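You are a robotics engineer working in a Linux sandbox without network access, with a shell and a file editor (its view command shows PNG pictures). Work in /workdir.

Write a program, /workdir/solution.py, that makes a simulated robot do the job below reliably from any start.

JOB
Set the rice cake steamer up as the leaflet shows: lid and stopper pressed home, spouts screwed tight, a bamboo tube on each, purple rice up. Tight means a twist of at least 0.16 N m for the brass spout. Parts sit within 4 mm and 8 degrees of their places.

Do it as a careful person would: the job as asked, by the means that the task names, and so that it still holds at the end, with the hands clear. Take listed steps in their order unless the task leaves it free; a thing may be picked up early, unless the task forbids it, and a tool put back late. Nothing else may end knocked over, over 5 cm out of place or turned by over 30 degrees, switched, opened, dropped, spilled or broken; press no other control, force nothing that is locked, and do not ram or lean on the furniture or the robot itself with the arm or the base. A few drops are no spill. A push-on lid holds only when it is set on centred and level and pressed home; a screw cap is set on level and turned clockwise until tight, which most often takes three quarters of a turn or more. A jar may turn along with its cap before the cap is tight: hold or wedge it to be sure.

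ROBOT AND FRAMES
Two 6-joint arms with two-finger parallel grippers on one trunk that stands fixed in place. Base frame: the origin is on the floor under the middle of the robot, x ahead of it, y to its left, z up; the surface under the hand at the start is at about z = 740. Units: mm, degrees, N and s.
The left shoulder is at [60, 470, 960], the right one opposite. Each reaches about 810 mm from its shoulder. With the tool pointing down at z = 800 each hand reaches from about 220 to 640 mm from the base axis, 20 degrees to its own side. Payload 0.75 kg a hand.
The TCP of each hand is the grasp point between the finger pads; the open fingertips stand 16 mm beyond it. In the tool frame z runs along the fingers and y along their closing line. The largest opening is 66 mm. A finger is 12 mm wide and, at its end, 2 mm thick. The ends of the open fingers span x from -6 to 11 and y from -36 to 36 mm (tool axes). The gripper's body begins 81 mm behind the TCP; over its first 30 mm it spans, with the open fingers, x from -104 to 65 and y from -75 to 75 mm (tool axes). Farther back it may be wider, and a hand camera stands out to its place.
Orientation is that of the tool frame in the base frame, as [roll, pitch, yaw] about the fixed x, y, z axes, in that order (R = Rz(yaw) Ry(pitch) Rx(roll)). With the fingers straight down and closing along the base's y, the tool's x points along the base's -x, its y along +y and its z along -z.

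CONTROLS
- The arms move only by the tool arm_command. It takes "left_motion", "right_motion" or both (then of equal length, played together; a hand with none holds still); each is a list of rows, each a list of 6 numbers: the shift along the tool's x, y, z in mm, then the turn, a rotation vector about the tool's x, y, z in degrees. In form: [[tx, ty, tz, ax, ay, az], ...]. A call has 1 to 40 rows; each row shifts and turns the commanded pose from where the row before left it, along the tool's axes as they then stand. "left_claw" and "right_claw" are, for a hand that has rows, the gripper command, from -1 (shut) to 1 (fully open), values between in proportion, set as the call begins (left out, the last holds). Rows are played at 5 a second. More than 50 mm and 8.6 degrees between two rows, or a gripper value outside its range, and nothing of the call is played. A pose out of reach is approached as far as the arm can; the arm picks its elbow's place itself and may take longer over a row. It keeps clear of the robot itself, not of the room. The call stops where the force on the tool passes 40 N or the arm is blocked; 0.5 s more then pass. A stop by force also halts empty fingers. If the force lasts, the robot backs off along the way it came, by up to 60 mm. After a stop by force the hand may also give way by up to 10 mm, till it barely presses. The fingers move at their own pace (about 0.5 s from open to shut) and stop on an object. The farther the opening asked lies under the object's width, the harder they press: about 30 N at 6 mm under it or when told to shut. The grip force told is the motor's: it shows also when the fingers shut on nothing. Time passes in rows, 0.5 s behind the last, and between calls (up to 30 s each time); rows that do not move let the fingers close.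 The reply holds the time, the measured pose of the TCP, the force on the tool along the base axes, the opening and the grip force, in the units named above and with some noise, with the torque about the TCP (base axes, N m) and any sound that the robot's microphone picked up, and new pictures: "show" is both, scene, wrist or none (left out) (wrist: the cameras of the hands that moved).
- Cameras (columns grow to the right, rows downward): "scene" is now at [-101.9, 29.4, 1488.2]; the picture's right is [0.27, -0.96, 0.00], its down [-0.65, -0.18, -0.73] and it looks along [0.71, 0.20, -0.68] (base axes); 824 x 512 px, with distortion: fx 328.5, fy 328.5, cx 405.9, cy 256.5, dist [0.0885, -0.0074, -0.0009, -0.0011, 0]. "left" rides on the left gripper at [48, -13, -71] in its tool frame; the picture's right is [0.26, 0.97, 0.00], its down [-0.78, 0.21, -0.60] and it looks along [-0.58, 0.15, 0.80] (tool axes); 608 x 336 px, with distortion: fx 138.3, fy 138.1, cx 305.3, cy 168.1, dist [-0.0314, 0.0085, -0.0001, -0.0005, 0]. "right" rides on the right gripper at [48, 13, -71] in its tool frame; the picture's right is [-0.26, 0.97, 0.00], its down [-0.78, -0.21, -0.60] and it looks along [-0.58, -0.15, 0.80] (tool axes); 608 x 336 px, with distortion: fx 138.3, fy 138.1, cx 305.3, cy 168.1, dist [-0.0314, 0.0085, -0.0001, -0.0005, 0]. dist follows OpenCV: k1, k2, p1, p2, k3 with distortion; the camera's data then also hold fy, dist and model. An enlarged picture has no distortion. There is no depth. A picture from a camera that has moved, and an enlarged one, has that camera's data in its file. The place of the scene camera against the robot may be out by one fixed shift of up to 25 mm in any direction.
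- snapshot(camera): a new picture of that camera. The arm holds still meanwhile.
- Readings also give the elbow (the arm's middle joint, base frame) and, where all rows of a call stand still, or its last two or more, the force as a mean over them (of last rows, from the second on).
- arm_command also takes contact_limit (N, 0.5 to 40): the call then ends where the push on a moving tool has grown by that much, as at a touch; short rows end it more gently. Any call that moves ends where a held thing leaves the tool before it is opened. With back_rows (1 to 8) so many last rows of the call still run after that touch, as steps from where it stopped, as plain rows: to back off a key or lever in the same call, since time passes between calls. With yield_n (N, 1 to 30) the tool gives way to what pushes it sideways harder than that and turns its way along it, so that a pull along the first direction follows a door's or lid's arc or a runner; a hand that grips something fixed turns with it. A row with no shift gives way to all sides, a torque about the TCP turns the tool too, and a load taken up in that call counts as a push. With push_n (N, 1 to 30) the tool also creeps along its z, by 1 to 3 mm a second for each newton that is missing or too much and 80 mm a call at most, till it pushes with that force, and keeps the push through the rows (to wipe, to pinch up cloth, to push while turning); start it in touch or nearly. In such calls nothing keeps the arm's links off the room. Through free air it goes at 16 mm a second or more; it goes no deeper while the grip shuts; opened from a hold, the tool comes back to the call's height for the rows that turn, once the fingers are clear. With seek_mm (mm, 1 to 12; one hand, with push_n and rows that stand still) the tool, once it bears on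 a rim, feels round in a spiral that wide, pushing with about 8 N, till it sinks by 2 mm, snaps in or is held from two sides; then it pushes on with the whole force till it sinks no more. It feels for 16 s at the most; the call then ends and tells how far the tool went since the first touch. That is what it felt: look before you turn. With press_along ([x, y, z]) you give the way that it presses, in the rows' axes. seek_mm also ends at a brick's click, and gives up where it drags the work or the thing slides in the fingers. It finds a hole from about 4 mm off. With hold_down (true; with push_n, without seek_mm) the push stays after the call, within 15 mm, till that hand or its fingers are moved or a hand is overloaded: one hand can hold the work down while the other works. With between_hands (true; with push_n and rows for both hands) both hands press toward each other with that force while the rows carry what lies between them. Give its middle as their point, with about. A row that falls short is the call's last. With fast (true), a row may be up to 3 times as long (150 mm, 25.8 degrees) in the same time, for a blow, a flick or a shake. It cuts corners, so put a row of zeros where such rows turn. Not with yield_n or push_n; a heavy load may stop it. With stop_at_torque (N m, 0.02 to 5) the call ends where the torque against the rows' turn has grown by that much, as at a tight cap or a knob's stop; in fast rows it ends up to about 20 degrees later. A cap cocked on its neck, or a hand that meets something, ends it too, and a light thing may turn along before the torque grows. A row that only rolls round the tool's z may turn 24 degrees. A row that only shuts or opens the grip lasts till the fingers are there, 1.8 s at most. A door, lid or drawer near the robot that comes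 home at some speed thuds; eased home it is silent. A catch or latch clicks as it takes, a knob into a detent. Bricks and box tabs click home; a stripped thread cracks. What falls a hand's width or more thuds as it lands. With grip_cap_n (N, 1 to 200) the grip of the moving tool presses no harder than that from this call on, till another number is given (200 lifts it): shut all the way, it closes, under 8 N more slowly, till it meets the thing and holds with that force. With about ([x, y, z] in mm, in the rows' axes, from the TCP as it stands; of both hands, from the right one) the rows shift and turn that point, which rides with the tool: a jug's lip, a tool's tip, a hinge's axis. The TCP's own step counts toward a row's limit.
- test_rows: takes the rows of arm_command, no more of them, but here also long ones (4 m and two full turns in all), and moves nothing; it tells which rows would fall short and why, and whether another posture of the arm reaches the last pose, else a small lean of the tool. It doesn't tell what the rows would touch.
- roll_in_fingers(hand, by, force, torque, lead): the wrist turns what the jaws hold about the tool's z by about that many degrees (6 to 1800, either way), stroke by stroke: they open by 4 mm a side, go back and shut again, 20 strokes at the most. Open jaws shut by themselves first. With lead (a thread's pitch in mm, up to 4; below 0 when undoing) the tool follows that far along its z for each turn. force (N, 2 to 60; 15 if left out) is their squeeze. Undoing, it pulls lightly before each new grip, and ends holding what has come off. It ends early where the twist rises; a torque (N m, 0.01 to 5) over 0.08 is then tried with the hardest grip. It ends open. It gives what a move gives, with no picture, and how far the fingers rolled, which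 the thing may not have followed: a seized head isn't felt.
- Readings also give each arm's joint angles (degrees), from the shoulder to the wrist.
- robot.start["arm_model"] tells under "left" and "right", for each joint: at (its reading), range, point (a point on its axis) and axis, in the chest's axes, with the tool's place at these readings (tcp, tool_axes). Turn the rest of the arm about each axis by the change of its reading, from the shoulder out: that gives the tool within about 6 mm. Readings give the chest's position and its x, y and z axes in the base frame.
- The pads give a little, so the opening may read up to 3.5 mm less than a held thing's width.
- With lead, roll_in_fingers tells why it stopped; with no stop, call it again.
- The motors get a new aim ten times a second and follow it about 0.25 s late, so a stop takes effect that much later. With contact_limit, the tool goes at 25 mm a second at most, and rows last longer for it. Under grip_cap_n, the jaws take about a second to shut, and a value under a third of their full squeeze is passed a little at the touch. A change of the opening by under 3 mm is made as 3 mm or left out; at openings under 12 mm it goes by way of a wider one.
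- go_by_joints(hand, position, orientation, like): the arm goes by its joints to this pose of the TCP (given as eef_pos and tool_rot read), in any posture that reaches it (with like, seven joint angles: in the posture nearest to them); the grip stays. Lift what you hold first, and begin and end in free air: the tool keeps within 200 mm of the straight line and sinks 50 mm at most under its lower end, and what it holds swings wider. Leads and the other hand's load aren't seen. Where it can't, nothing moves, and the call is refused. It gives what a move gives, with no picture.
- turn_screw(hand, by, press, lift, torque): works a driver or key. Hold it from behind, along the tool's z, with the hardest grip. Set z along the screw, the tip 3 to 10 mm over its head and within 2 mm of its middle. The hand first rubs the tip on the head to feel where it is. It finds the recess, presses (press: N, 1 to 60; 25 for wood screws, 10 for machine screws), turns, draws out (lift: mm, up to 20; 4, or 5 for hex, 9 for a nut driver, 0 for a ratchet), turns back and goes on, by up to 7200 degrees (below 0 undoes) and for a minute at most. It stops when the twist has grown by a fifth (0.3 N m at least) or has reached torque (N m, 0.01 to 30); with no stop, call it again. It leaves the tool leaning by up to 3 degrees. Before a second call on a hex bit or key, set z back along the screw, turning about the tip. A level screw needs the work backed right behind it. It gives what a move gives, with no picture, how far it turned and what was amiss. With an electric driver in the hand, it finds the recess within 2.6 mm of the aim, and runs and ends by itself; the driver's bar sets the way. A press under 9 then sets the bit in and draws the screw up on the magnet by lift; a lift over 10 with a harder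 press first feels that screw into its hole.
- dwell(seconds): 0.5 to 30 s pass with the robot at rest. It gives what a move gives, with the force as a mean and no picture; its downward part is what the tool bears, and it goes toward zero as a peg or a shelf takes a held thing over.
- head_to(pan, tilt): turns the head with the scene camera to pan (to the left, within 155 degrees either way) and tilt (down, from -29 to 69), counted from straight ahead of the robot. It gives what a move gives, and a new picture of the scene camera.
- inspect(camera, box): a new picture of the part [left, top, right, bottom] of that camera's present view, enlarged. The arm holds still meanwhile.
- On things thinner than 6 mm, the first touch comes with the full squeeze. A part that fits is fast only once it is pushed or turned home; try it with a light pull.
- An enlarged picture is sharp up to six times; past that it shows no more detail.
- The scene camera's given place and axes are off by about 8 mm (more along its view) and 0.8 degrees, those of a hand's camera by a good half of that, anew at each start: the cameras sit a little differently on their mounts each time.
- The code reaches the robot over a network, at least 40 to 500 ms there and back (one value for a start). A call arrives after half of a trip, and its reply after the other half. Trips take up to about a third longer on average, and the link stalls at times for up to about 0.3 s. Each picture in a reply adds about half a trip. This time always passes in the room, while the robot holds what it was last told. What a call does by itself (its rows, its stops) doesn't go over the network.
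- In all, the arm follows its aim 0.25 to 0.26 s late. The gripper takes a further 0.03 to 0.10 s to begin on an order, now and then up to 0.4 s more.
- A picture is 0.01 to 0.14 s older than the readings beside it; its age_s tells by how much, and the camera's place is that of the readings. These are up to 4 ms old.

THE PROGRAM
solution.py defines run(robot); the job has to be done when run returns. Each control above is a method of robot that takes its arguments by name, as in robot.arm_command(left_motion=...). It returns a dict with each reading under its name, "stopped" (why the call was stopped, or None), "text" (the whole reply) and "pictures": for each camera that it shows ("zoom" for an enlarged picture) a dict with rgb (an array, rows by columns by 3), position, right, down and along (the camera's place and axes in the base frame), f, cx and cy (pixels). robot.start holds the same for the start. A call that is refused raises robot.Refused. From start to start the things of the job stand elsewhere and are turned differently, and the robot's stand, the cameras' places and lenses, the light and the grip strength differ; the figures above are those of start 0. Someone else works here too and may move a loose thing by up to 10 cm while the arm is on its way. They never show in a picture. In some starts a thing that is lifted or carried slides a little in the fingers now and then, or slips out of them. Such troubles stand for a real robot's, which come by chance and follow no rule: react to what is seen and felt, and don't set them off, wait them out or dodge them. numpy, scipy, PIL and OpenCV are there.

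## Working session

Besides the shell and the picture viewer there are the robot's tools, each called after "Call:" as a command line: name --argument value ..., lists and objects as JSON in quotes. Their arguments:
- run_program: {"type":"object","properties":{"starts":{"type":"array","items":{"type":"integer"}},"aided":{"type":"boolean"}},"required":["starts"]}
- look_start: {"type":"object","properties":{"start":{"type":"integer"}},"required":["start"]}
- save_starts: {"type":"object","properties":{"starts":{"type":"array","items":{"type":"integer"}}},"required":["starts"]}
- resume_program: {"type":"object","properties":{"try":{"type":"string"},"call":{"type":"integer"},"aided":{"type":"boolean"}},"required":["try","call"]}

Start 0 reads:
t: 0.0
left_eef_pos: [328.9, 131.3, 1031.8]
left_tool_rot: [179.5, -0.5, 180.0]
left_force: [-0.4, -0.5, -0.3]
left_ft_torque: [-0.01, 0.01, -0.04]
left_finger_gap: 66.0
left_grip_force: 0.0
left_joint angles: [51.5, 14.9, 0.0, 75.6, 0.1, 90.2, 51.5]
left_elbow: [143.8, 363.9, 1233.9]
right_eef_pos: [390.4, -232.6, 1026.4]
right_tool_rot: [-179.7, -0.4, -180.0]
right_force: [-1.3, 0.7, -0.5]
right_ft_torque: [0.01, 0.04, 0.06]
right_finger_gap: 66.0
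right_grip_force: 0.0
right_joint angles: [35.7, 9.7, 0.0, 84.0, 0.0, 86.8, 35.7]
right_elbow: [149.1, -405.9, 1246.0]
chest position: [0.0, -0.1, 959.9]
chest axes: [[1.0, 0.0, 0.0], [0.0, 1.0, 0.0], [0.0, 0.0, 1.0]]
head pan, tilt: [15.6, 42.7]
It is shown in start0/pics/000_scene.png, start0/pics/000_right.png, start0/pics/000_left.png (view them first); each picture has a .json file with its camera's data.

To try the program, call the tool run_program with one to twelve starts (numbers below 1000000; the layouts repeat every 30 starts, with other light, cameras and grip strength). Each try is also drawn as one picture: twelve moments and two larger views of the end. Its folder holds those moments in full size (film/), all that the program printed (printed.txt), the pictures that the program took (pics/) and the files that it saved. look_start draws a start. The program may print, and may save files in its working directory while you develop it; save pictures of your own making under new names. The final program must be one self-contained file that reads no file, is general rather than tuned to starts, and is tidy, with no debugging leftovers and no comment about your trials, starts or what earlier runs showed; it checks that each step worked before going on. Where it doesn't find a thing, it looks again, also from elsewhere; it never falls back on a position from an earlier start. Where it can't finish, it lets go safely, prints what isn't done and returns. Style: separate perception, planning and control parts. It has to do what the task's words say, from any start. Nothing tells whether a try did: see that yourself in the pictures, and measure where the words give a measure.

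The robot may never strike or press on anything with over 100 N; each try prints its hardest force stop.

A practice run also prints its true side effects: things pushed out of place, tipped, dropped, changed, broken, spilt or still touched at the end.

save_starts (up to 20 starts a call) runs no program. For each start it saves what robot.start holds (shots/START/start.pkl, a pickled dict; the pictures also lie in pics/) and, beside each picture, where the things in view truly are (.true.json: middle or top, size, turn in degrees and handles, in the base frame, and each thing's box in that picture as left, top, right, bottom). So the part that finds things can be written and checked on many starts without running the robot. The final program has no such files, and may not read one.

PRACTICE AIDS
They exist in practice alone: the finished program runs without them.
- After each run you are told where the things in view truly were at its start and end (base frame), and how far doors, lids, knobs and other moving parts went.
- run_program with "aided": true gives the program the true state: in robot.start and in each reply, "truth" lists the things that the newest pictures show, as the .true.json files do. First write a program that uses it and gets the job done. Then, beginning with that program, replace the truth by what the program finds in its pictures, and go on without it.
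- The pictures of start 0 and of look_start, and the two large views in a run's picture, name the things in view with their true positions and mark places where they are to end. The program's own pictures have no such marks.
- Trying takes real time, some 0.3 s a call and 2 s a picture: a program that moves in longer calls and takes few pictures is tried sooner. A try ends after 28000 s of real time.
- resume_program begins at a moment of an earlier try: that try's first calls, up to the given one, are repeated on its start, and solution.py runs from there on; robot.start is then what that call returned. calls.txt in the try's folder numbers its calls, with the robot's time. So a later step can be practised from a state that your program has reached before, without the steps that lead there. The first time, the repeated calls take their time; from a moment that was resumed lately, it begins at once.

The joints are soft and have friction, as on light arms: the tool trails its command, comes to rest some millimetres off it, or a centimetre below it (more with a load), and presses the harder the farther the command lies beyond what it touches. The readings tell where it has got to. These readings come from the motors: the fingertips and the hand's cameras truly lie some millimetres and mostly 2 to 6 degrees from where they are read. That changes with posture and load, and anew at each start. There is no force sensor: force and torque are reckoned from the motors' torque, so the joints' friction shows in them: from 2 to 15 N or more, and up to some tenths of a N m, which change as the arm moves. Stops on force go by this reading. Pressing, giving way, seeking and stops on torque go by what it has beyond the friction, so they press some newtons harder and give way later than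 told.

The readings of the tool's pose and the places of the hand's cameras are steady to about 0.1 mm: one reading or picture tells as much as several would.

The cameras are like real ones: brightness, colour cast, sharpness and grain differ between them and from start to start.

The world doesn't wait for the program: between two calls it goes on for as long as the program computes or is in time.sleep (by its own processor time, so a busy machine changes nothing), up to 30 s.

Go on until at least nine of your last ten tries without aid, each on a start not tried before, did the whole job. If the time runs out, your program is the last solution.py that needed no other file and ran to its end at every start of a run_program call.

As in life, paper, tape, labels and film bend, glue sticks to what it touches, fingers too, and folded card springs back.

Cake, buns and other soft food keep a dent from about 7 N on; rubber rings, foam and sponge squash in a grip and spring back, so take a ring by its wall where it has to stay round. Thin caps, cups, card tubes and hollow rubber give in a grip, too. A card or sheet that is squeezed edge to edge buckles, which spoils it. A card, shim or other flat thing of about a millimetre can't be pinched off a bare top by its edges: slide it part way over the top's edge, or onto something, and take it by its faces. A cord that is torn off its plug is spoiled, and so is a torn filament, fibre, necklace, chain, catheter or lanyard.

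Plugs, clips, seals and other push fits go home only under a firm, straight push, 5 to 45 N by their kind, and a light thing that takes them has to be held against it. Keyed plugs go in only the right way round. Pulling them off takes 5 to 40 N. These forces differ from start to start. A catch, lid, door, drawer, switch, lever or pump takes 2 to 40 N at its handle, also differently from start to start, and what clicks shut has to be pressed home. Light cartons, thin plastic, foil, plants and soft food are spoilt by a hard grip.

```bash
cd /workdir; ls -laR . | head -50; cat start0/pics/*.json; nproc; free -g; python3 -V
```

```text
.:
total 16
drwxr-xr-x  4 agent agent 4096 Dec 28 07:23 .
drwxr-xr-x 22 root  root  4096 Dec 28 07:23 ..
drwxr-xr-x  2 agent agent 4096 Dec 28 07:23 pics
drwxr-xr-x  3 agent agent 4096 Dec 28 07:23 start0

./pics:
total 8
drwxr-xr-x 2 agent agent 4096 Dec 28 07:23 .
drwxr-xr-x 4 agent agent 4096 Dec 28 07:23 ..

./start0:
total 12
drwxr-xr-x 3 agent agent 4096 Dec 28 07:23 .
drwxr-xr-x 4 agent agent 4096 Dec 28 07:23 ..
drwxr-xr-x 2 agent agent 4096 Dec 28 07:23 pics

./start0/pics:
total 1076
drwxr-xr-x 2 agent agent   4096 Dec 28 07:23 .
drwxr-xr-x 3 agent agent   4096 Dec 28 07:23 ..
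-rw-r--r-- 1 agent agent    275 Jan  1  1970 000_left.json
-rw-r--r-- 1 agent agent 288308 Jan  1  1970 000_left.png
-rw-r--r-- 1 agent agent    278 Jan  1  1970 000_right.json
-rw-r--r-- 1 agent agent 306068 Jan  1  1970 000_right.png
-rw-r--r-- 1 agent agent    276 Jan  1  1970 000_scene.json
-rw-r--r-- 1 agent agent 481533 Jan  1  1970 000_scene.png
{"position": [280.3, 116.3, 1102.5], "right": [-0.256, 0.9666, 0.0106], "down": [0.7813, 0.2004, 0.5911], "along": [0.5692, 0.1595, -0.8065], "f": 138.3, "cx": 305.3, "cy": 168.1, "fy": 138.1, "dist": [-0.0314, 0.0085, -0.0001, -0.0005, 0], "model": "radial", "age_s": 0.083}{"position": [344.7, -218.2, 1097.8], "right": [0.2562, 0.9665, -0.0083], "down": [0.7802, -0.2017, 0.592], "along": [0.5706, -0.1582, -0.8059], "f": 138.3, "cx": 305.3, "cy": 168.1, "fy": 138.1, "dist": [-0.0314, 0.0085, -0.0001, -0.0005, 0], "model": "radial", "age_s": 0.103}{"position": [-101.9, 29.4, 1488.2], "right": [0.2691, -0.9631, 0.0], "down": [-0.6534, -0.1826, -0.7347], "along": [0.7076, 0.1977, -0.6784], "f": 328.5, "cx": 405.9, "cy": 256.5, "fy": 328.5, "dist": [0.0885, -0.0074, -0.0009, -0.0011, 0], "model": "radial", "age_s": 0.086}2
               total        used        free      shared  buff/cache   available
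Mem:               3           0           3           0           0           3
Swap:              0           0           0
Python 3.13.15
```

View /workdir/start0/pics/000_scene.png

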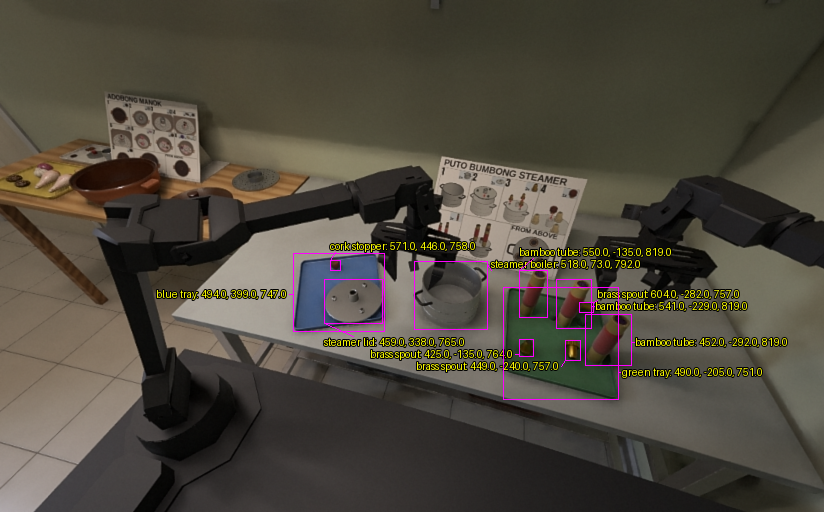

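View /workdir/start0/pics/000_right.png

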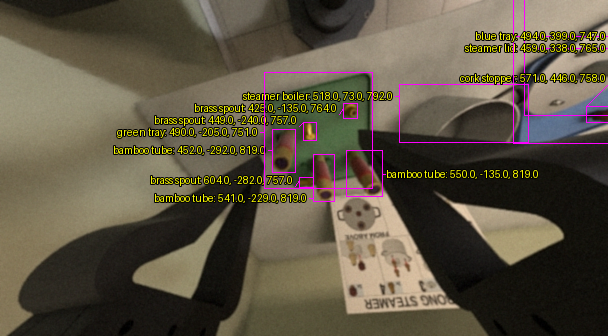

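View /workdir/start0/pics/000_left.png

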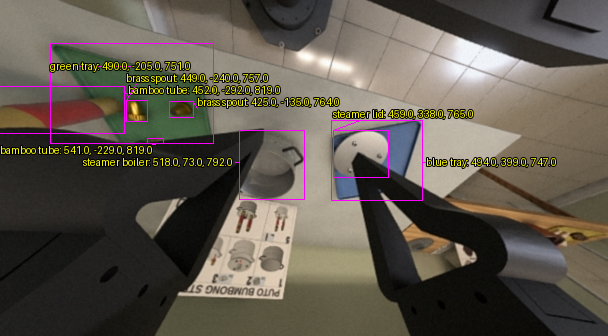

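Call:
save_starts --starts '[0,1,2,3,4,5,6,7,8,9,10,11,12,13,14,15,16,17,18,19]'

```text
shots/0: start.pkl, pics/000_scene.true.json, pics/000_right.true.json, pics/000_left.true.json
shots/1: start.pkl, pics/000_scene.true.json, pics/000_right.true.json, pics/000_left.true.json
shots/2: start.pkl, pics/000_scene.true.json, pics/000_right.true.json, pics/000_left.true.json
shots/3: start.pkl, pics/000_scene.true.json, pics/000_right.true.json, pics/000_left.true.json
shots/4: start.pkl, pics/000_scene.true.json, pics/000_right.true.json, pics/000_left.true.json
shots/5: start.pkl, pics/000_scene.true.json, pics/000_right.true.json, pics/000_left.true.json
shots/6: start.pkl, pics/000_scene.true.json, pics/000_right.true.json, pics/000_left.true.json
shots/7: start.pkl, pics/000_scene.true.json, pics/000_right.true.json, pics/000_left.true.json
shots/8: start.pkl, pics/000_scene.true.json, pics/000_right.true.json, pics/000_left.true.json
shots/9: start.pkl, pics/000_scene.true.json, pics/000_right.true.json, pics/000_left.true.json
shots/10: start.pkl, pics/000_scene.true.json, pics/000_right.true.json, pics/000_left.true.json
shots/11: start.pkl, pics/000_scene.true.json, pics/000_right.true.json, pics/000_left.true.json
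shots/12: start.pkl, pics/000_scene.true.json, pics/000_right.true.json, pics/000_left.true.json
shots/13: start.pkl, pics/000_scene.true.json, pics/000_right.true.json, pics/000_left.true.json
shots/14: start.pkl, pics/000_scene.true.json, pics/000_right.true.json, pics/000_left.true.json
shots/15: start.pkl, pics/000_scene.true.json, pics/000_right.true.json, pics/000_left.true.json
shots/16: start.pkl, pics/000_scene.true.json, pics/000_right.true.json, pics/000_left.true.json
shots/17: start.pkl, pics/000_scene.true.json, pics/000_right.true.json, pics/000_left.true.json
shots/18: start.pkl, pics/000_scene.true.json, pics/000_right.true.json, pics/000_left.true.json
shots/19: start.pkl, pics/000_scene.true.json, pics/000_right.true.json, pics/000_left.true.json
```

```bash
cd /workdir; cat > solution.py <<'EOF'
import pickle
def run(robot):
    print({k:(v if k not in('pictures',) else None) for k,v in robot.start.items()})
    r=robot.inspect(camera='scene',box=[430,145,600,275])
    print(r['text'])
    print({k:v for k,v in r['pictures']['zoom'].items() if k!='rgb'}, r['pictures']['zoom']['rgb'].shape)
    r=robot.inspect(camera='scene',box=[280,240,400,340])
    r=robot.inspect(camera='scene',box=[400,250,500,340])
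    r=robot.inspect(camera='scene',box=[500,260,640,400])
    print(dir(robot))
EOF
```

```text
(no output)
```

Call:
run_program --starts '[0]' --aided true

```text
start 0: the program ran to its end; ended at 1 s after 4 calls; force stops 0; side effects: none; picture: runs/002_start0/film.png
truly, at the start (base frame, mm): steamer boiler middle [518.0, 73.0, 792.0], turned -46.0 degrees; bamboo tube middle [550.0, -135.0, 819.0], turned 90.0 degrees; bamboo tube middle [452.0, -292.0, 819.0], turned -22.0 degrees; bamboo tube middle [541.0, -229.0, 819.0], turned 79.0 degrees; steamer lid middle [459.0, 338.0, 765.0], turned 16.0 degrees; cork stopper middle [571.0, 446.0, 758.0], turned 57.0 degrees; brass spout middle [425.0, -135.0, 764.0], turned 90.0 degrees; brass spout middle [449.0, -240.0, 757.0], turned 178.0 degrees; brass spout middle [604.0, -282.0, 757.0], turned -92.0 degrees; green tray middle [490.0, -205.0, 751.0], turned -90.0 degrees; blue tray middle [494.0, 399.0, 747.0], turned -66.0 degrees
truly, at the end (base frame, mm): steamer boiler middle [518.0, 73.0, 792.0], turned -46.0 degrees; bamboo tube middle [550.0, -135.0, 819.0], turned 90.0 degrees; bamboo tube middle [452.0, -292.0, 819.0], turned -22.0 degrees; bamboo tube middle [541.0, -229.0, 819.0], turned 79.0 degrees; steamer lid middle [459.0, 338.0, 765.0], turned 16.0 degrees; cork stopper middle [571.0, 446.0, 758.0], turned 57.0 degrees; brass spout middle [425.0, -135.0, 764.0], turned 90.0 degrees; brass spout middle [449.0, -240.0, 757.0], turned 178.0 degrees; brass spout middle [604.0, -282.0, 757.0], turned -92.0 degrees; green tray middle [490.0, -205.0, 751.0], turned -90.0 degrees; blue tray middle [494.0, 399.0, 747.0], turned -66.0 degrees
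': [738.0, 775.0]}, {'name': 'green tray', 'centre': [490.0, -205.0, 751.0], 'size': [240.0, 270.0, 22.0], 'yaw': -90.0, 'tilt': 0, 'foot_top_z': [740.0, 762.0]}, {'name': 'blue tray', 'centre': [494.0, 399.0, 747.0], 'size': [240.0, 270.0, 14.0], 'yaw': -66.0, 'tilt': 0, 'foot_top_z': [740.0, 754.0]}], 'pictures': None, 'arm_model': {'left': {'at': [51.52, 14.95, 0.0, 75.62, 0.09, 90.19, 51.48], 'range': [[-175.0, 175.0], [-104.0, 70.0], [0.0, 0.0], [2.0, 178.0], [-175.0, 175.0], [-105.0, 126.0], [-175.0, 175.0]], 'point': [[60.0, 470.0, -48.0], [60.0, 470.0, 0.0], [60.0, 470.0, 0.0], [144.0, 364.4, 274.5], [268.4, 207.8, 272.5], [330.6, 129.6, 271.6], [329.7, 130.6, 166.8]], 'axis': [[0.0, 0.0, -1.0], [0.7828, 0.6223, 0.0], [0.0, 0.0, 0.0], [0.7828, 0.6223, 0.0], [-0.6223, 0.7827, 0.0098], [0.7828, 0.6223, -0.0015], [0.0094, -0.0094, 0.9999]], 'slides': [False, False, False, False, False, False, False], 'tcp': [328.8, 131.4, 71.8], 'tool_axes': [[-1.0, -0.0001, 0.0086], [0.0, 1.0, 0.0094], [-0.0086, 0.0094, -0.9999]]}, 'right': {'at': [35.7, 9.71, 0.0, 83.98, -0.01, 86.85, 35.66], 'range': [[-175.0, 175.0], [-104.0, 70.0], [0.0, 0.0], [2.0, 178.0], [-175.0, 175.0], [-105.0, 126.0], [-175.0, 175.0]], 'point': [[60.0, -470.0, -48.1], [60.0, -470.0, 0.0], [60.0, -470.0, 0.0], [148.8, -406.2, 285.7], [310.8, -289.7, 272.8], [391.9, -231.5, 266.3], [391.1, -232.1, 161.6]], 'axis': [[0.0, 0.0, 1.0], [-0.5836, 0.8121, 0.0], [0.0, 0.0, 0.0], [-0.5836, 0.8121, 0.0], [0.8104, 0.5824, -0.0644], [-0.5836, 0.8121, -0.0002], [-0.0076, -0.0056, -1.0]], 'slides': [False, False, False, False, False, False, False], 'tcp': [390.4, -232.6, 66.6], 'tool_axes': [[-1.0, 0.0001, 0.0068], [0.0001, 1.0, -0.0056], [-0.0068, -0.0056, -1.0]]}}}
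3.97 times; it has an f, cx and cy of its own
{'position': array([-101.9,   29.4, 1488.2]), 'right': array([ 0.2691, -0.9631,  0.    ]), 'down': array([-0.6534, -0.1826, -0.7347]), 'along': array([ 0.7076,  0.1977, -0.6784]), 'f': 1303.4, 'cx': -10.6, 'cy': 437.4, 'age_s': 0.099} (511, 824, 3)
['Refused', '__class__', '__delattr__', '__dict__', '__dir__', '__doc__', '__eq__', '__firstlineno__', '__format__', '__ge__', '__getattr__', '__getattribute__', '__getstate__', '__gt__', '__hash__', '__init__', '__init_subclass__', '__le__', '__lt__', '__module__', '__ne__', '__new__', '__reduce__', '__reduce_ex__', '__repr__', '__setattr__', '__sizeof__', '__static_attributes__', '__str__', '__subclasshook__', '__weakref__', '_answer', '_n', 'start']
```

```bash
cd /workdir; ls -R runs | head -40; cat runs/002_start0/printed.txt | head -c 6000; echo; cat shots/0/pics/000_scene.true.json; cat runs/002_start0/calls.txt
```

```text
runs:
002_start0

runs/002_start0:
calls.txt
film
film.png
pics
printed.txt
solution.py

runs/002_start0/film:
00_0s.png
01_0s.png
02_0s.png
03_0s.png
04_0s.png
05_0s.png
06_1s.png
07_1s.png
08_1s.png
09_1s.png
10_1s.png
11_1s.png

runs/002_start0/pics:
000_left.json
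000_left.png
000_right.json
000_right.png
000_scene.json
000_scene.png
001_zoom.json
001_zoom.png
002_zoom.json
002_zoom.png
003_zoom.json
003_zoom.png
004_zoom.json
004_zoom.png
{'stopped': None, 'text': 't: 0.0\nleft_eef_pos: [328.9, 131.3, 1031.8]\nleft_tool_rot: [179.5, -0.5, 180.0]\nleft_force: [-0.4, -0.5, -0.3]\nleft_ft_torque: [-0.01, 0.01, -0.04]\nleft_finger_gap: 66.0\nleft_grip_force: 0.0\nleft_joint angles: [51.5, 14.9, 0.0, 75.6, 0.1, 90.2, 51.5]\nleft_elbow: [143.8, 363.9, 1233.9]\nright_eef_pos: [390.4, -232.6, 1026.4]\nright_tool_rot: [-179.7, -0.4, -180.0]\nright_force: [-1.3, 0.7, -0.5]\nright_ft_torque: [0.01, 0.04, 0.06]\nright_finger_gap: 66.0\nright_grip_force: 0.0\nright_joint angles: [35.7, 9.7, 0.0, 84.0, 0.0, 86.8, 35.7]\nright_elbow: [149.1, -405.9, 1246.0]\nchest position: [0.0, -0.1, 959.9]\nchest axes: [[1.0, 0.0, 0.0], [0.0, 1.0, 0.0], [0.0, 0.0, 1.0]]\nhead pan, tilt: [15.6, 42.7]', 't': 0.0, 'left_eef_pos': [328.9, 131.3, 1031.8], 'left_tool_rot': [179.5, -0.5, 180.0], 'left_force': [-0.4, -0.5, -0.3], 'left_ft_torque': [-0.01, 0.01, -0.04], 'left_finger_gap': 66.0, 'left_grip_force': 0.0, 'left_joint angles': [51.5, 14.9, 0.0, 75.6, 0.1, 90.2, 51.5], 'left_elbow': [143.8, 363.9, 1233.9], 'right_eef_pos': [390.4, -232.6, 1026.4], 'right_tool_rot': [-179.7, -0.4, -180.0], 'right_force': [-1.3, 0.7, -0.5], 'right_ft_torque': [0.01, 0.04, 0.06], 'right_finger_gap': 66.0, 'right_grip_force': 0.0, 'right_joint angles': [35.7, 9.7, 0.0, 84.0, 0.0, 86.8, 35.7], 'right_elbow': [149.1, -405.9, 1246.0], 'chest position': [0.0, -0.1, 959.9], 'chest axes': [[1.0, 0.0, 0.0], [0.0, 1.0, 0.0], [0.0, 0.0, 1.0]], 'head pan, tilt': [15.6, 42.7], 'truth': [{'name': 'steamer boiler', 'centre': [518.0, 73.0, 792.0], 'size': [221.0, 157.0, 105.0], 'yaw': -46.0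, 'tilt': 0, 'foot_top_z': [740.0, 845.0]}, {'name': 'bamboo tube', 'centre': [550.0, -135.0, 819.0], 'size': [37.0, 37.0, 150.0], 'yaw': 90.0, 'tilt': 0, 'foot_top_z': [744.0, 894.0]}, {'name': 'bamboo tube', 'centre': [452.0, -292.0, 819.0], 'size': [37.0, 37.0, 150.0], 'yaw': -22.0, 'tilt': 0, 'foot_top_z': [744.0, 894.0]}, {'name': 'bamboo tube', 'centre': [541.0, -229.0, 819.0], 'size': [37.0, 37.0, 150.0], 'yaw': 79.0, 'tilt': 0, 'foot_top_z': [744.0, 894.0]}, {'name': 'steamer lid', 'centre': [459.0, 338.0, 765.0], 'size': [162.0, 162.0, 40.0], 'yaw': 16.0, 'tilt': 1, 'foot_top_z': [743.0, 787.0]}, {'name': 'cork stopper', 'centre': [571.0, 446.0, 758.0], 'size': [28.0, 28.0, 29.0], 'yaw': 57.0, 'tilt': 0, 'foot_top_z': [744.0, 773.0]}, {'name': 'brass spout', 'centre': [425.0, -135.0, 764.0], 'size': [30.0, 30.0, 40.0], 'yaw': 90.0, 'tilt': 0, 'foot_top_z': [744.0, 784.0]}, {'name': 'brass spout', 'centre': [449.0, -240.0, 757.0], 'size': [30.0, 30.0, 40.0], 'yaw': 178.0, 'tilt': 102, 'foot_top_z': [738.0, 775.0]}, {'name': 'brass spout', 'centre': [604.0, -282.0, 757.0], 'size': [30.0, 30.0, 40.0], 'yaw': -92.0, 'tilt': 102, 'foot_top_z': [738.0, 775.0]}, {'name': 'green tray', 'centre': [490.0, -205.0, 751.0], 'size': [240.0, 270.0, 22.0], 'yaw': -90.0, 'tilt': 0, 'foot_top_z': [740.0, 762.0]}, {'name': 'blue tray', 'centre': [494.0, 399.0, 747.0], 'size': [240.0, 270.0, 14.0], 'yaw': -66.0, 'tilt': 0, 'foot_top_z': [740.0, 754.0]}], 'pictures': None, 'arm_model': {'left': {'at': [51.52, 14.95, 0.0, 75.62, 0.09, 90.19, 51.48], 'range': [[-175.0, 175.0], [-104.0, 70.0], [0.0, 0.0], [2.0, 178.0], [-175.0, 175.0], [-105.0, 126.0], [-175.0, 175.0]], 'point': [[60.0, 470.0, -48.0], [60.0, 470.0, 0.0], [60.0, 470.0, 0.0], [144.0, 364.4, 274.5], [268.4, 207.8, 272.5],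 [330.6, 129.6, 271.6], [329.7, 130.6, 166.8]], 'axis': [[0.0, 0.0, -1.0], [0.7828, 0.6223, 0.0], [0.0, 0.0, 0.0], [0.7828, 0.6223, 0.0], [-0.6223, 0.7827, 0.0098], [0.7828, 0.6223, -0.0015], [0.0094, -0.0094, 0.9999]], 'slides': [False, False, False, False, False, False, False], 'tcp': [328.8, 131.4, 71.8], 'tool_axes': [[-1.0, -0.0001, 0.0086], [0.0, 1.0, 0.0094], [-0.0086, 0.0094, -0.9999]]}, 'right': {'at': [35.7, 9.71, 0.0, 83.98, -0.01, 86.85, 35.66], 'range': [[-175.0, 175.0], [-104.0, 70.0], [0.0, 0.0], [2.0, 178.0], [-175.0, 175.0], [-105.0, 126.0], [-175.0, 175.0]], 'point': [[60.0, -470.0, -48.1], [60.0, -470.0, 0.0], [60.0, -470.0, 0.0], [148.8, -406.2, 285.7], [310.8, -289.7, 272.8], [391.9, -231.5, 266.3], [391.1, -232.1, 161.6]], 'axis': [[0.0, 0.0, 1.0], [-0.5836, 0.8121, 0.0], [0.0, 0.0, 0.0], [-0.5836, 0.8121, 0.0], [0.8104, 0.5824, -0.0644], [-0.5836, 0.8121, -0.0002], [-0.0076, -0.0056, -1.0]], 'slides': [False, False, False, False, False, False, False], 'tcp': [390.4, -232.6, 66.6], 'tool_axes': [[-1.0, 0.0001, 0.0068], [0.0001, 1.0, -0.0056], [-0.0068, -0.0056, -1.0]]}}}
3.97 times; it has an f, cx and cy of its own
{'position': array([-101.9,   29.4, 1488.2]), 'right': array([ 0.2691, -0.9631,  0.    ]), 'down': array([-0.6534, -0.1826, -0.7347]), 'along': array([ 0.7076,  0.1977, -0.6784]), 'f': 1303.4, 'cx': -10.6, 'cy': 437.4, 'age_s': 0.099} (511, 824, 3)
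['Refused', '__class__', '__delattr__', '__dict__', '__dir__', '__doc__', '__eq__', '__firstlineno__', '__format__', '__ge__', '__getattr__', '__getattribute__', '__getstate__', '__gt__', '__hash__', '__init__', '__init_subclass__', '__le__', '__lt__', '__module__', '__ne__', '__new__', '__reduce__', '__reduce_ex__', '__repr__', '__setattr__', '__sizeof__', '__static_attributes__', '__str__', '__subclasshook__', '__weakref__', '_answer', '_n', 'start']

{"time_s": 0.0, "things": [{"name": "steamer boiler", "centre": [518.0, 73.0, 792.0], "size": [221.0, 157.0, 105.0], "yaw": -46.0, "tilt": 0, "foot_top_z": [740.0, 845.0], "box": [414, 261, 487, 329]}, {"name": "bamboo tube", "centre": [550.0, -135.0, 819.0], "size": [37.0, 37.0, 150.0], "yaw": 90.0, "tilt": 0, "foot_top_z": [744.0, 894.0], "box": [519, 270, 547, 317]}, {"name": "bamboo tube", "centre": [452.0, -292.0, 819.0], "size": [37.0, 37.0, 150.0], "yaw": -22.0, "tilt": 0, "foot_top_z": [744.0, 894.0], "box": [585, 314, 631, 365]}, {"name": "bamboo tube", "centre": [541.0, -229.0, 819.0], "size": [37.0, 37.0, 150.0], "yaw": 79.0, "tilt": 0, "foot_top_z": [744.0, 894.0], "box": [556, 279, 591, 328]}, {"name": "steamer lid", "centre": [459.0, 338.0, 765.0], "size": [162.0, 162.0, 40.0], "yaw": 16.0, "tilt": 1, "foot_top_z": [743.0, 787.0], "box": [324, 279, 382, 323]}, {"name": "cork stopper", "centre": [571.0, 446.0, 758.0], "size": [28.0, 28.0, 29.0], "yaw": 57.0, "tilt": 0, "foot_top_z": [744.0, 773.0], "box": [330, 260, 340, 270]}, {"name": "brass spout", "centre": [425.0, -135.0, 764.0], "size": [30.0, 30.0, 40.0], "yaw": 90.0, "tilt": 0, "foot_top_z": [744.0, 784.0], "box": [519, 339, 533, 356]}, {"name": "brass spout", "centre": [449.0, -240.0, 757.0], "size": [30.0, 30.0, 40.0], "yaw": 178.0, "tilt": 102, "foot_top_z":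 [738.0, 775.0], "box": [565, 340, 580, 360]}, {"name": "brass spout", "centre": [604.0, -282.0, 757.0], "size": [30.0, 30.0, 40.0], "yaw": -92.0, "tilt": 102, "foot_top_z": [738.0, 775.0], "box": [579, 302, 593, 312]}, {"name": "green tray", "centre": [490.0, -205.0, 751.0], "size": [240.0, 270.0, 22.0], "yaw": -90.0, "tilt": 0, "foot_top_z": [740.0, 762.0], "box": [503, 287, 618, 399]}, {"name": "blue tray", "centre": [494.0, 399.0, 747.0], "size": [240.0, 270.0, 14.0], "yaw": -66.0, "tilt": 0, "foot_top_z": [740.0, 754.0], "box": [293, 253, 384, 331]}]}1 0.2 s inspect
2 0.5 s inspect
3 0.8 s inspect
4 1.1 s inspect
```

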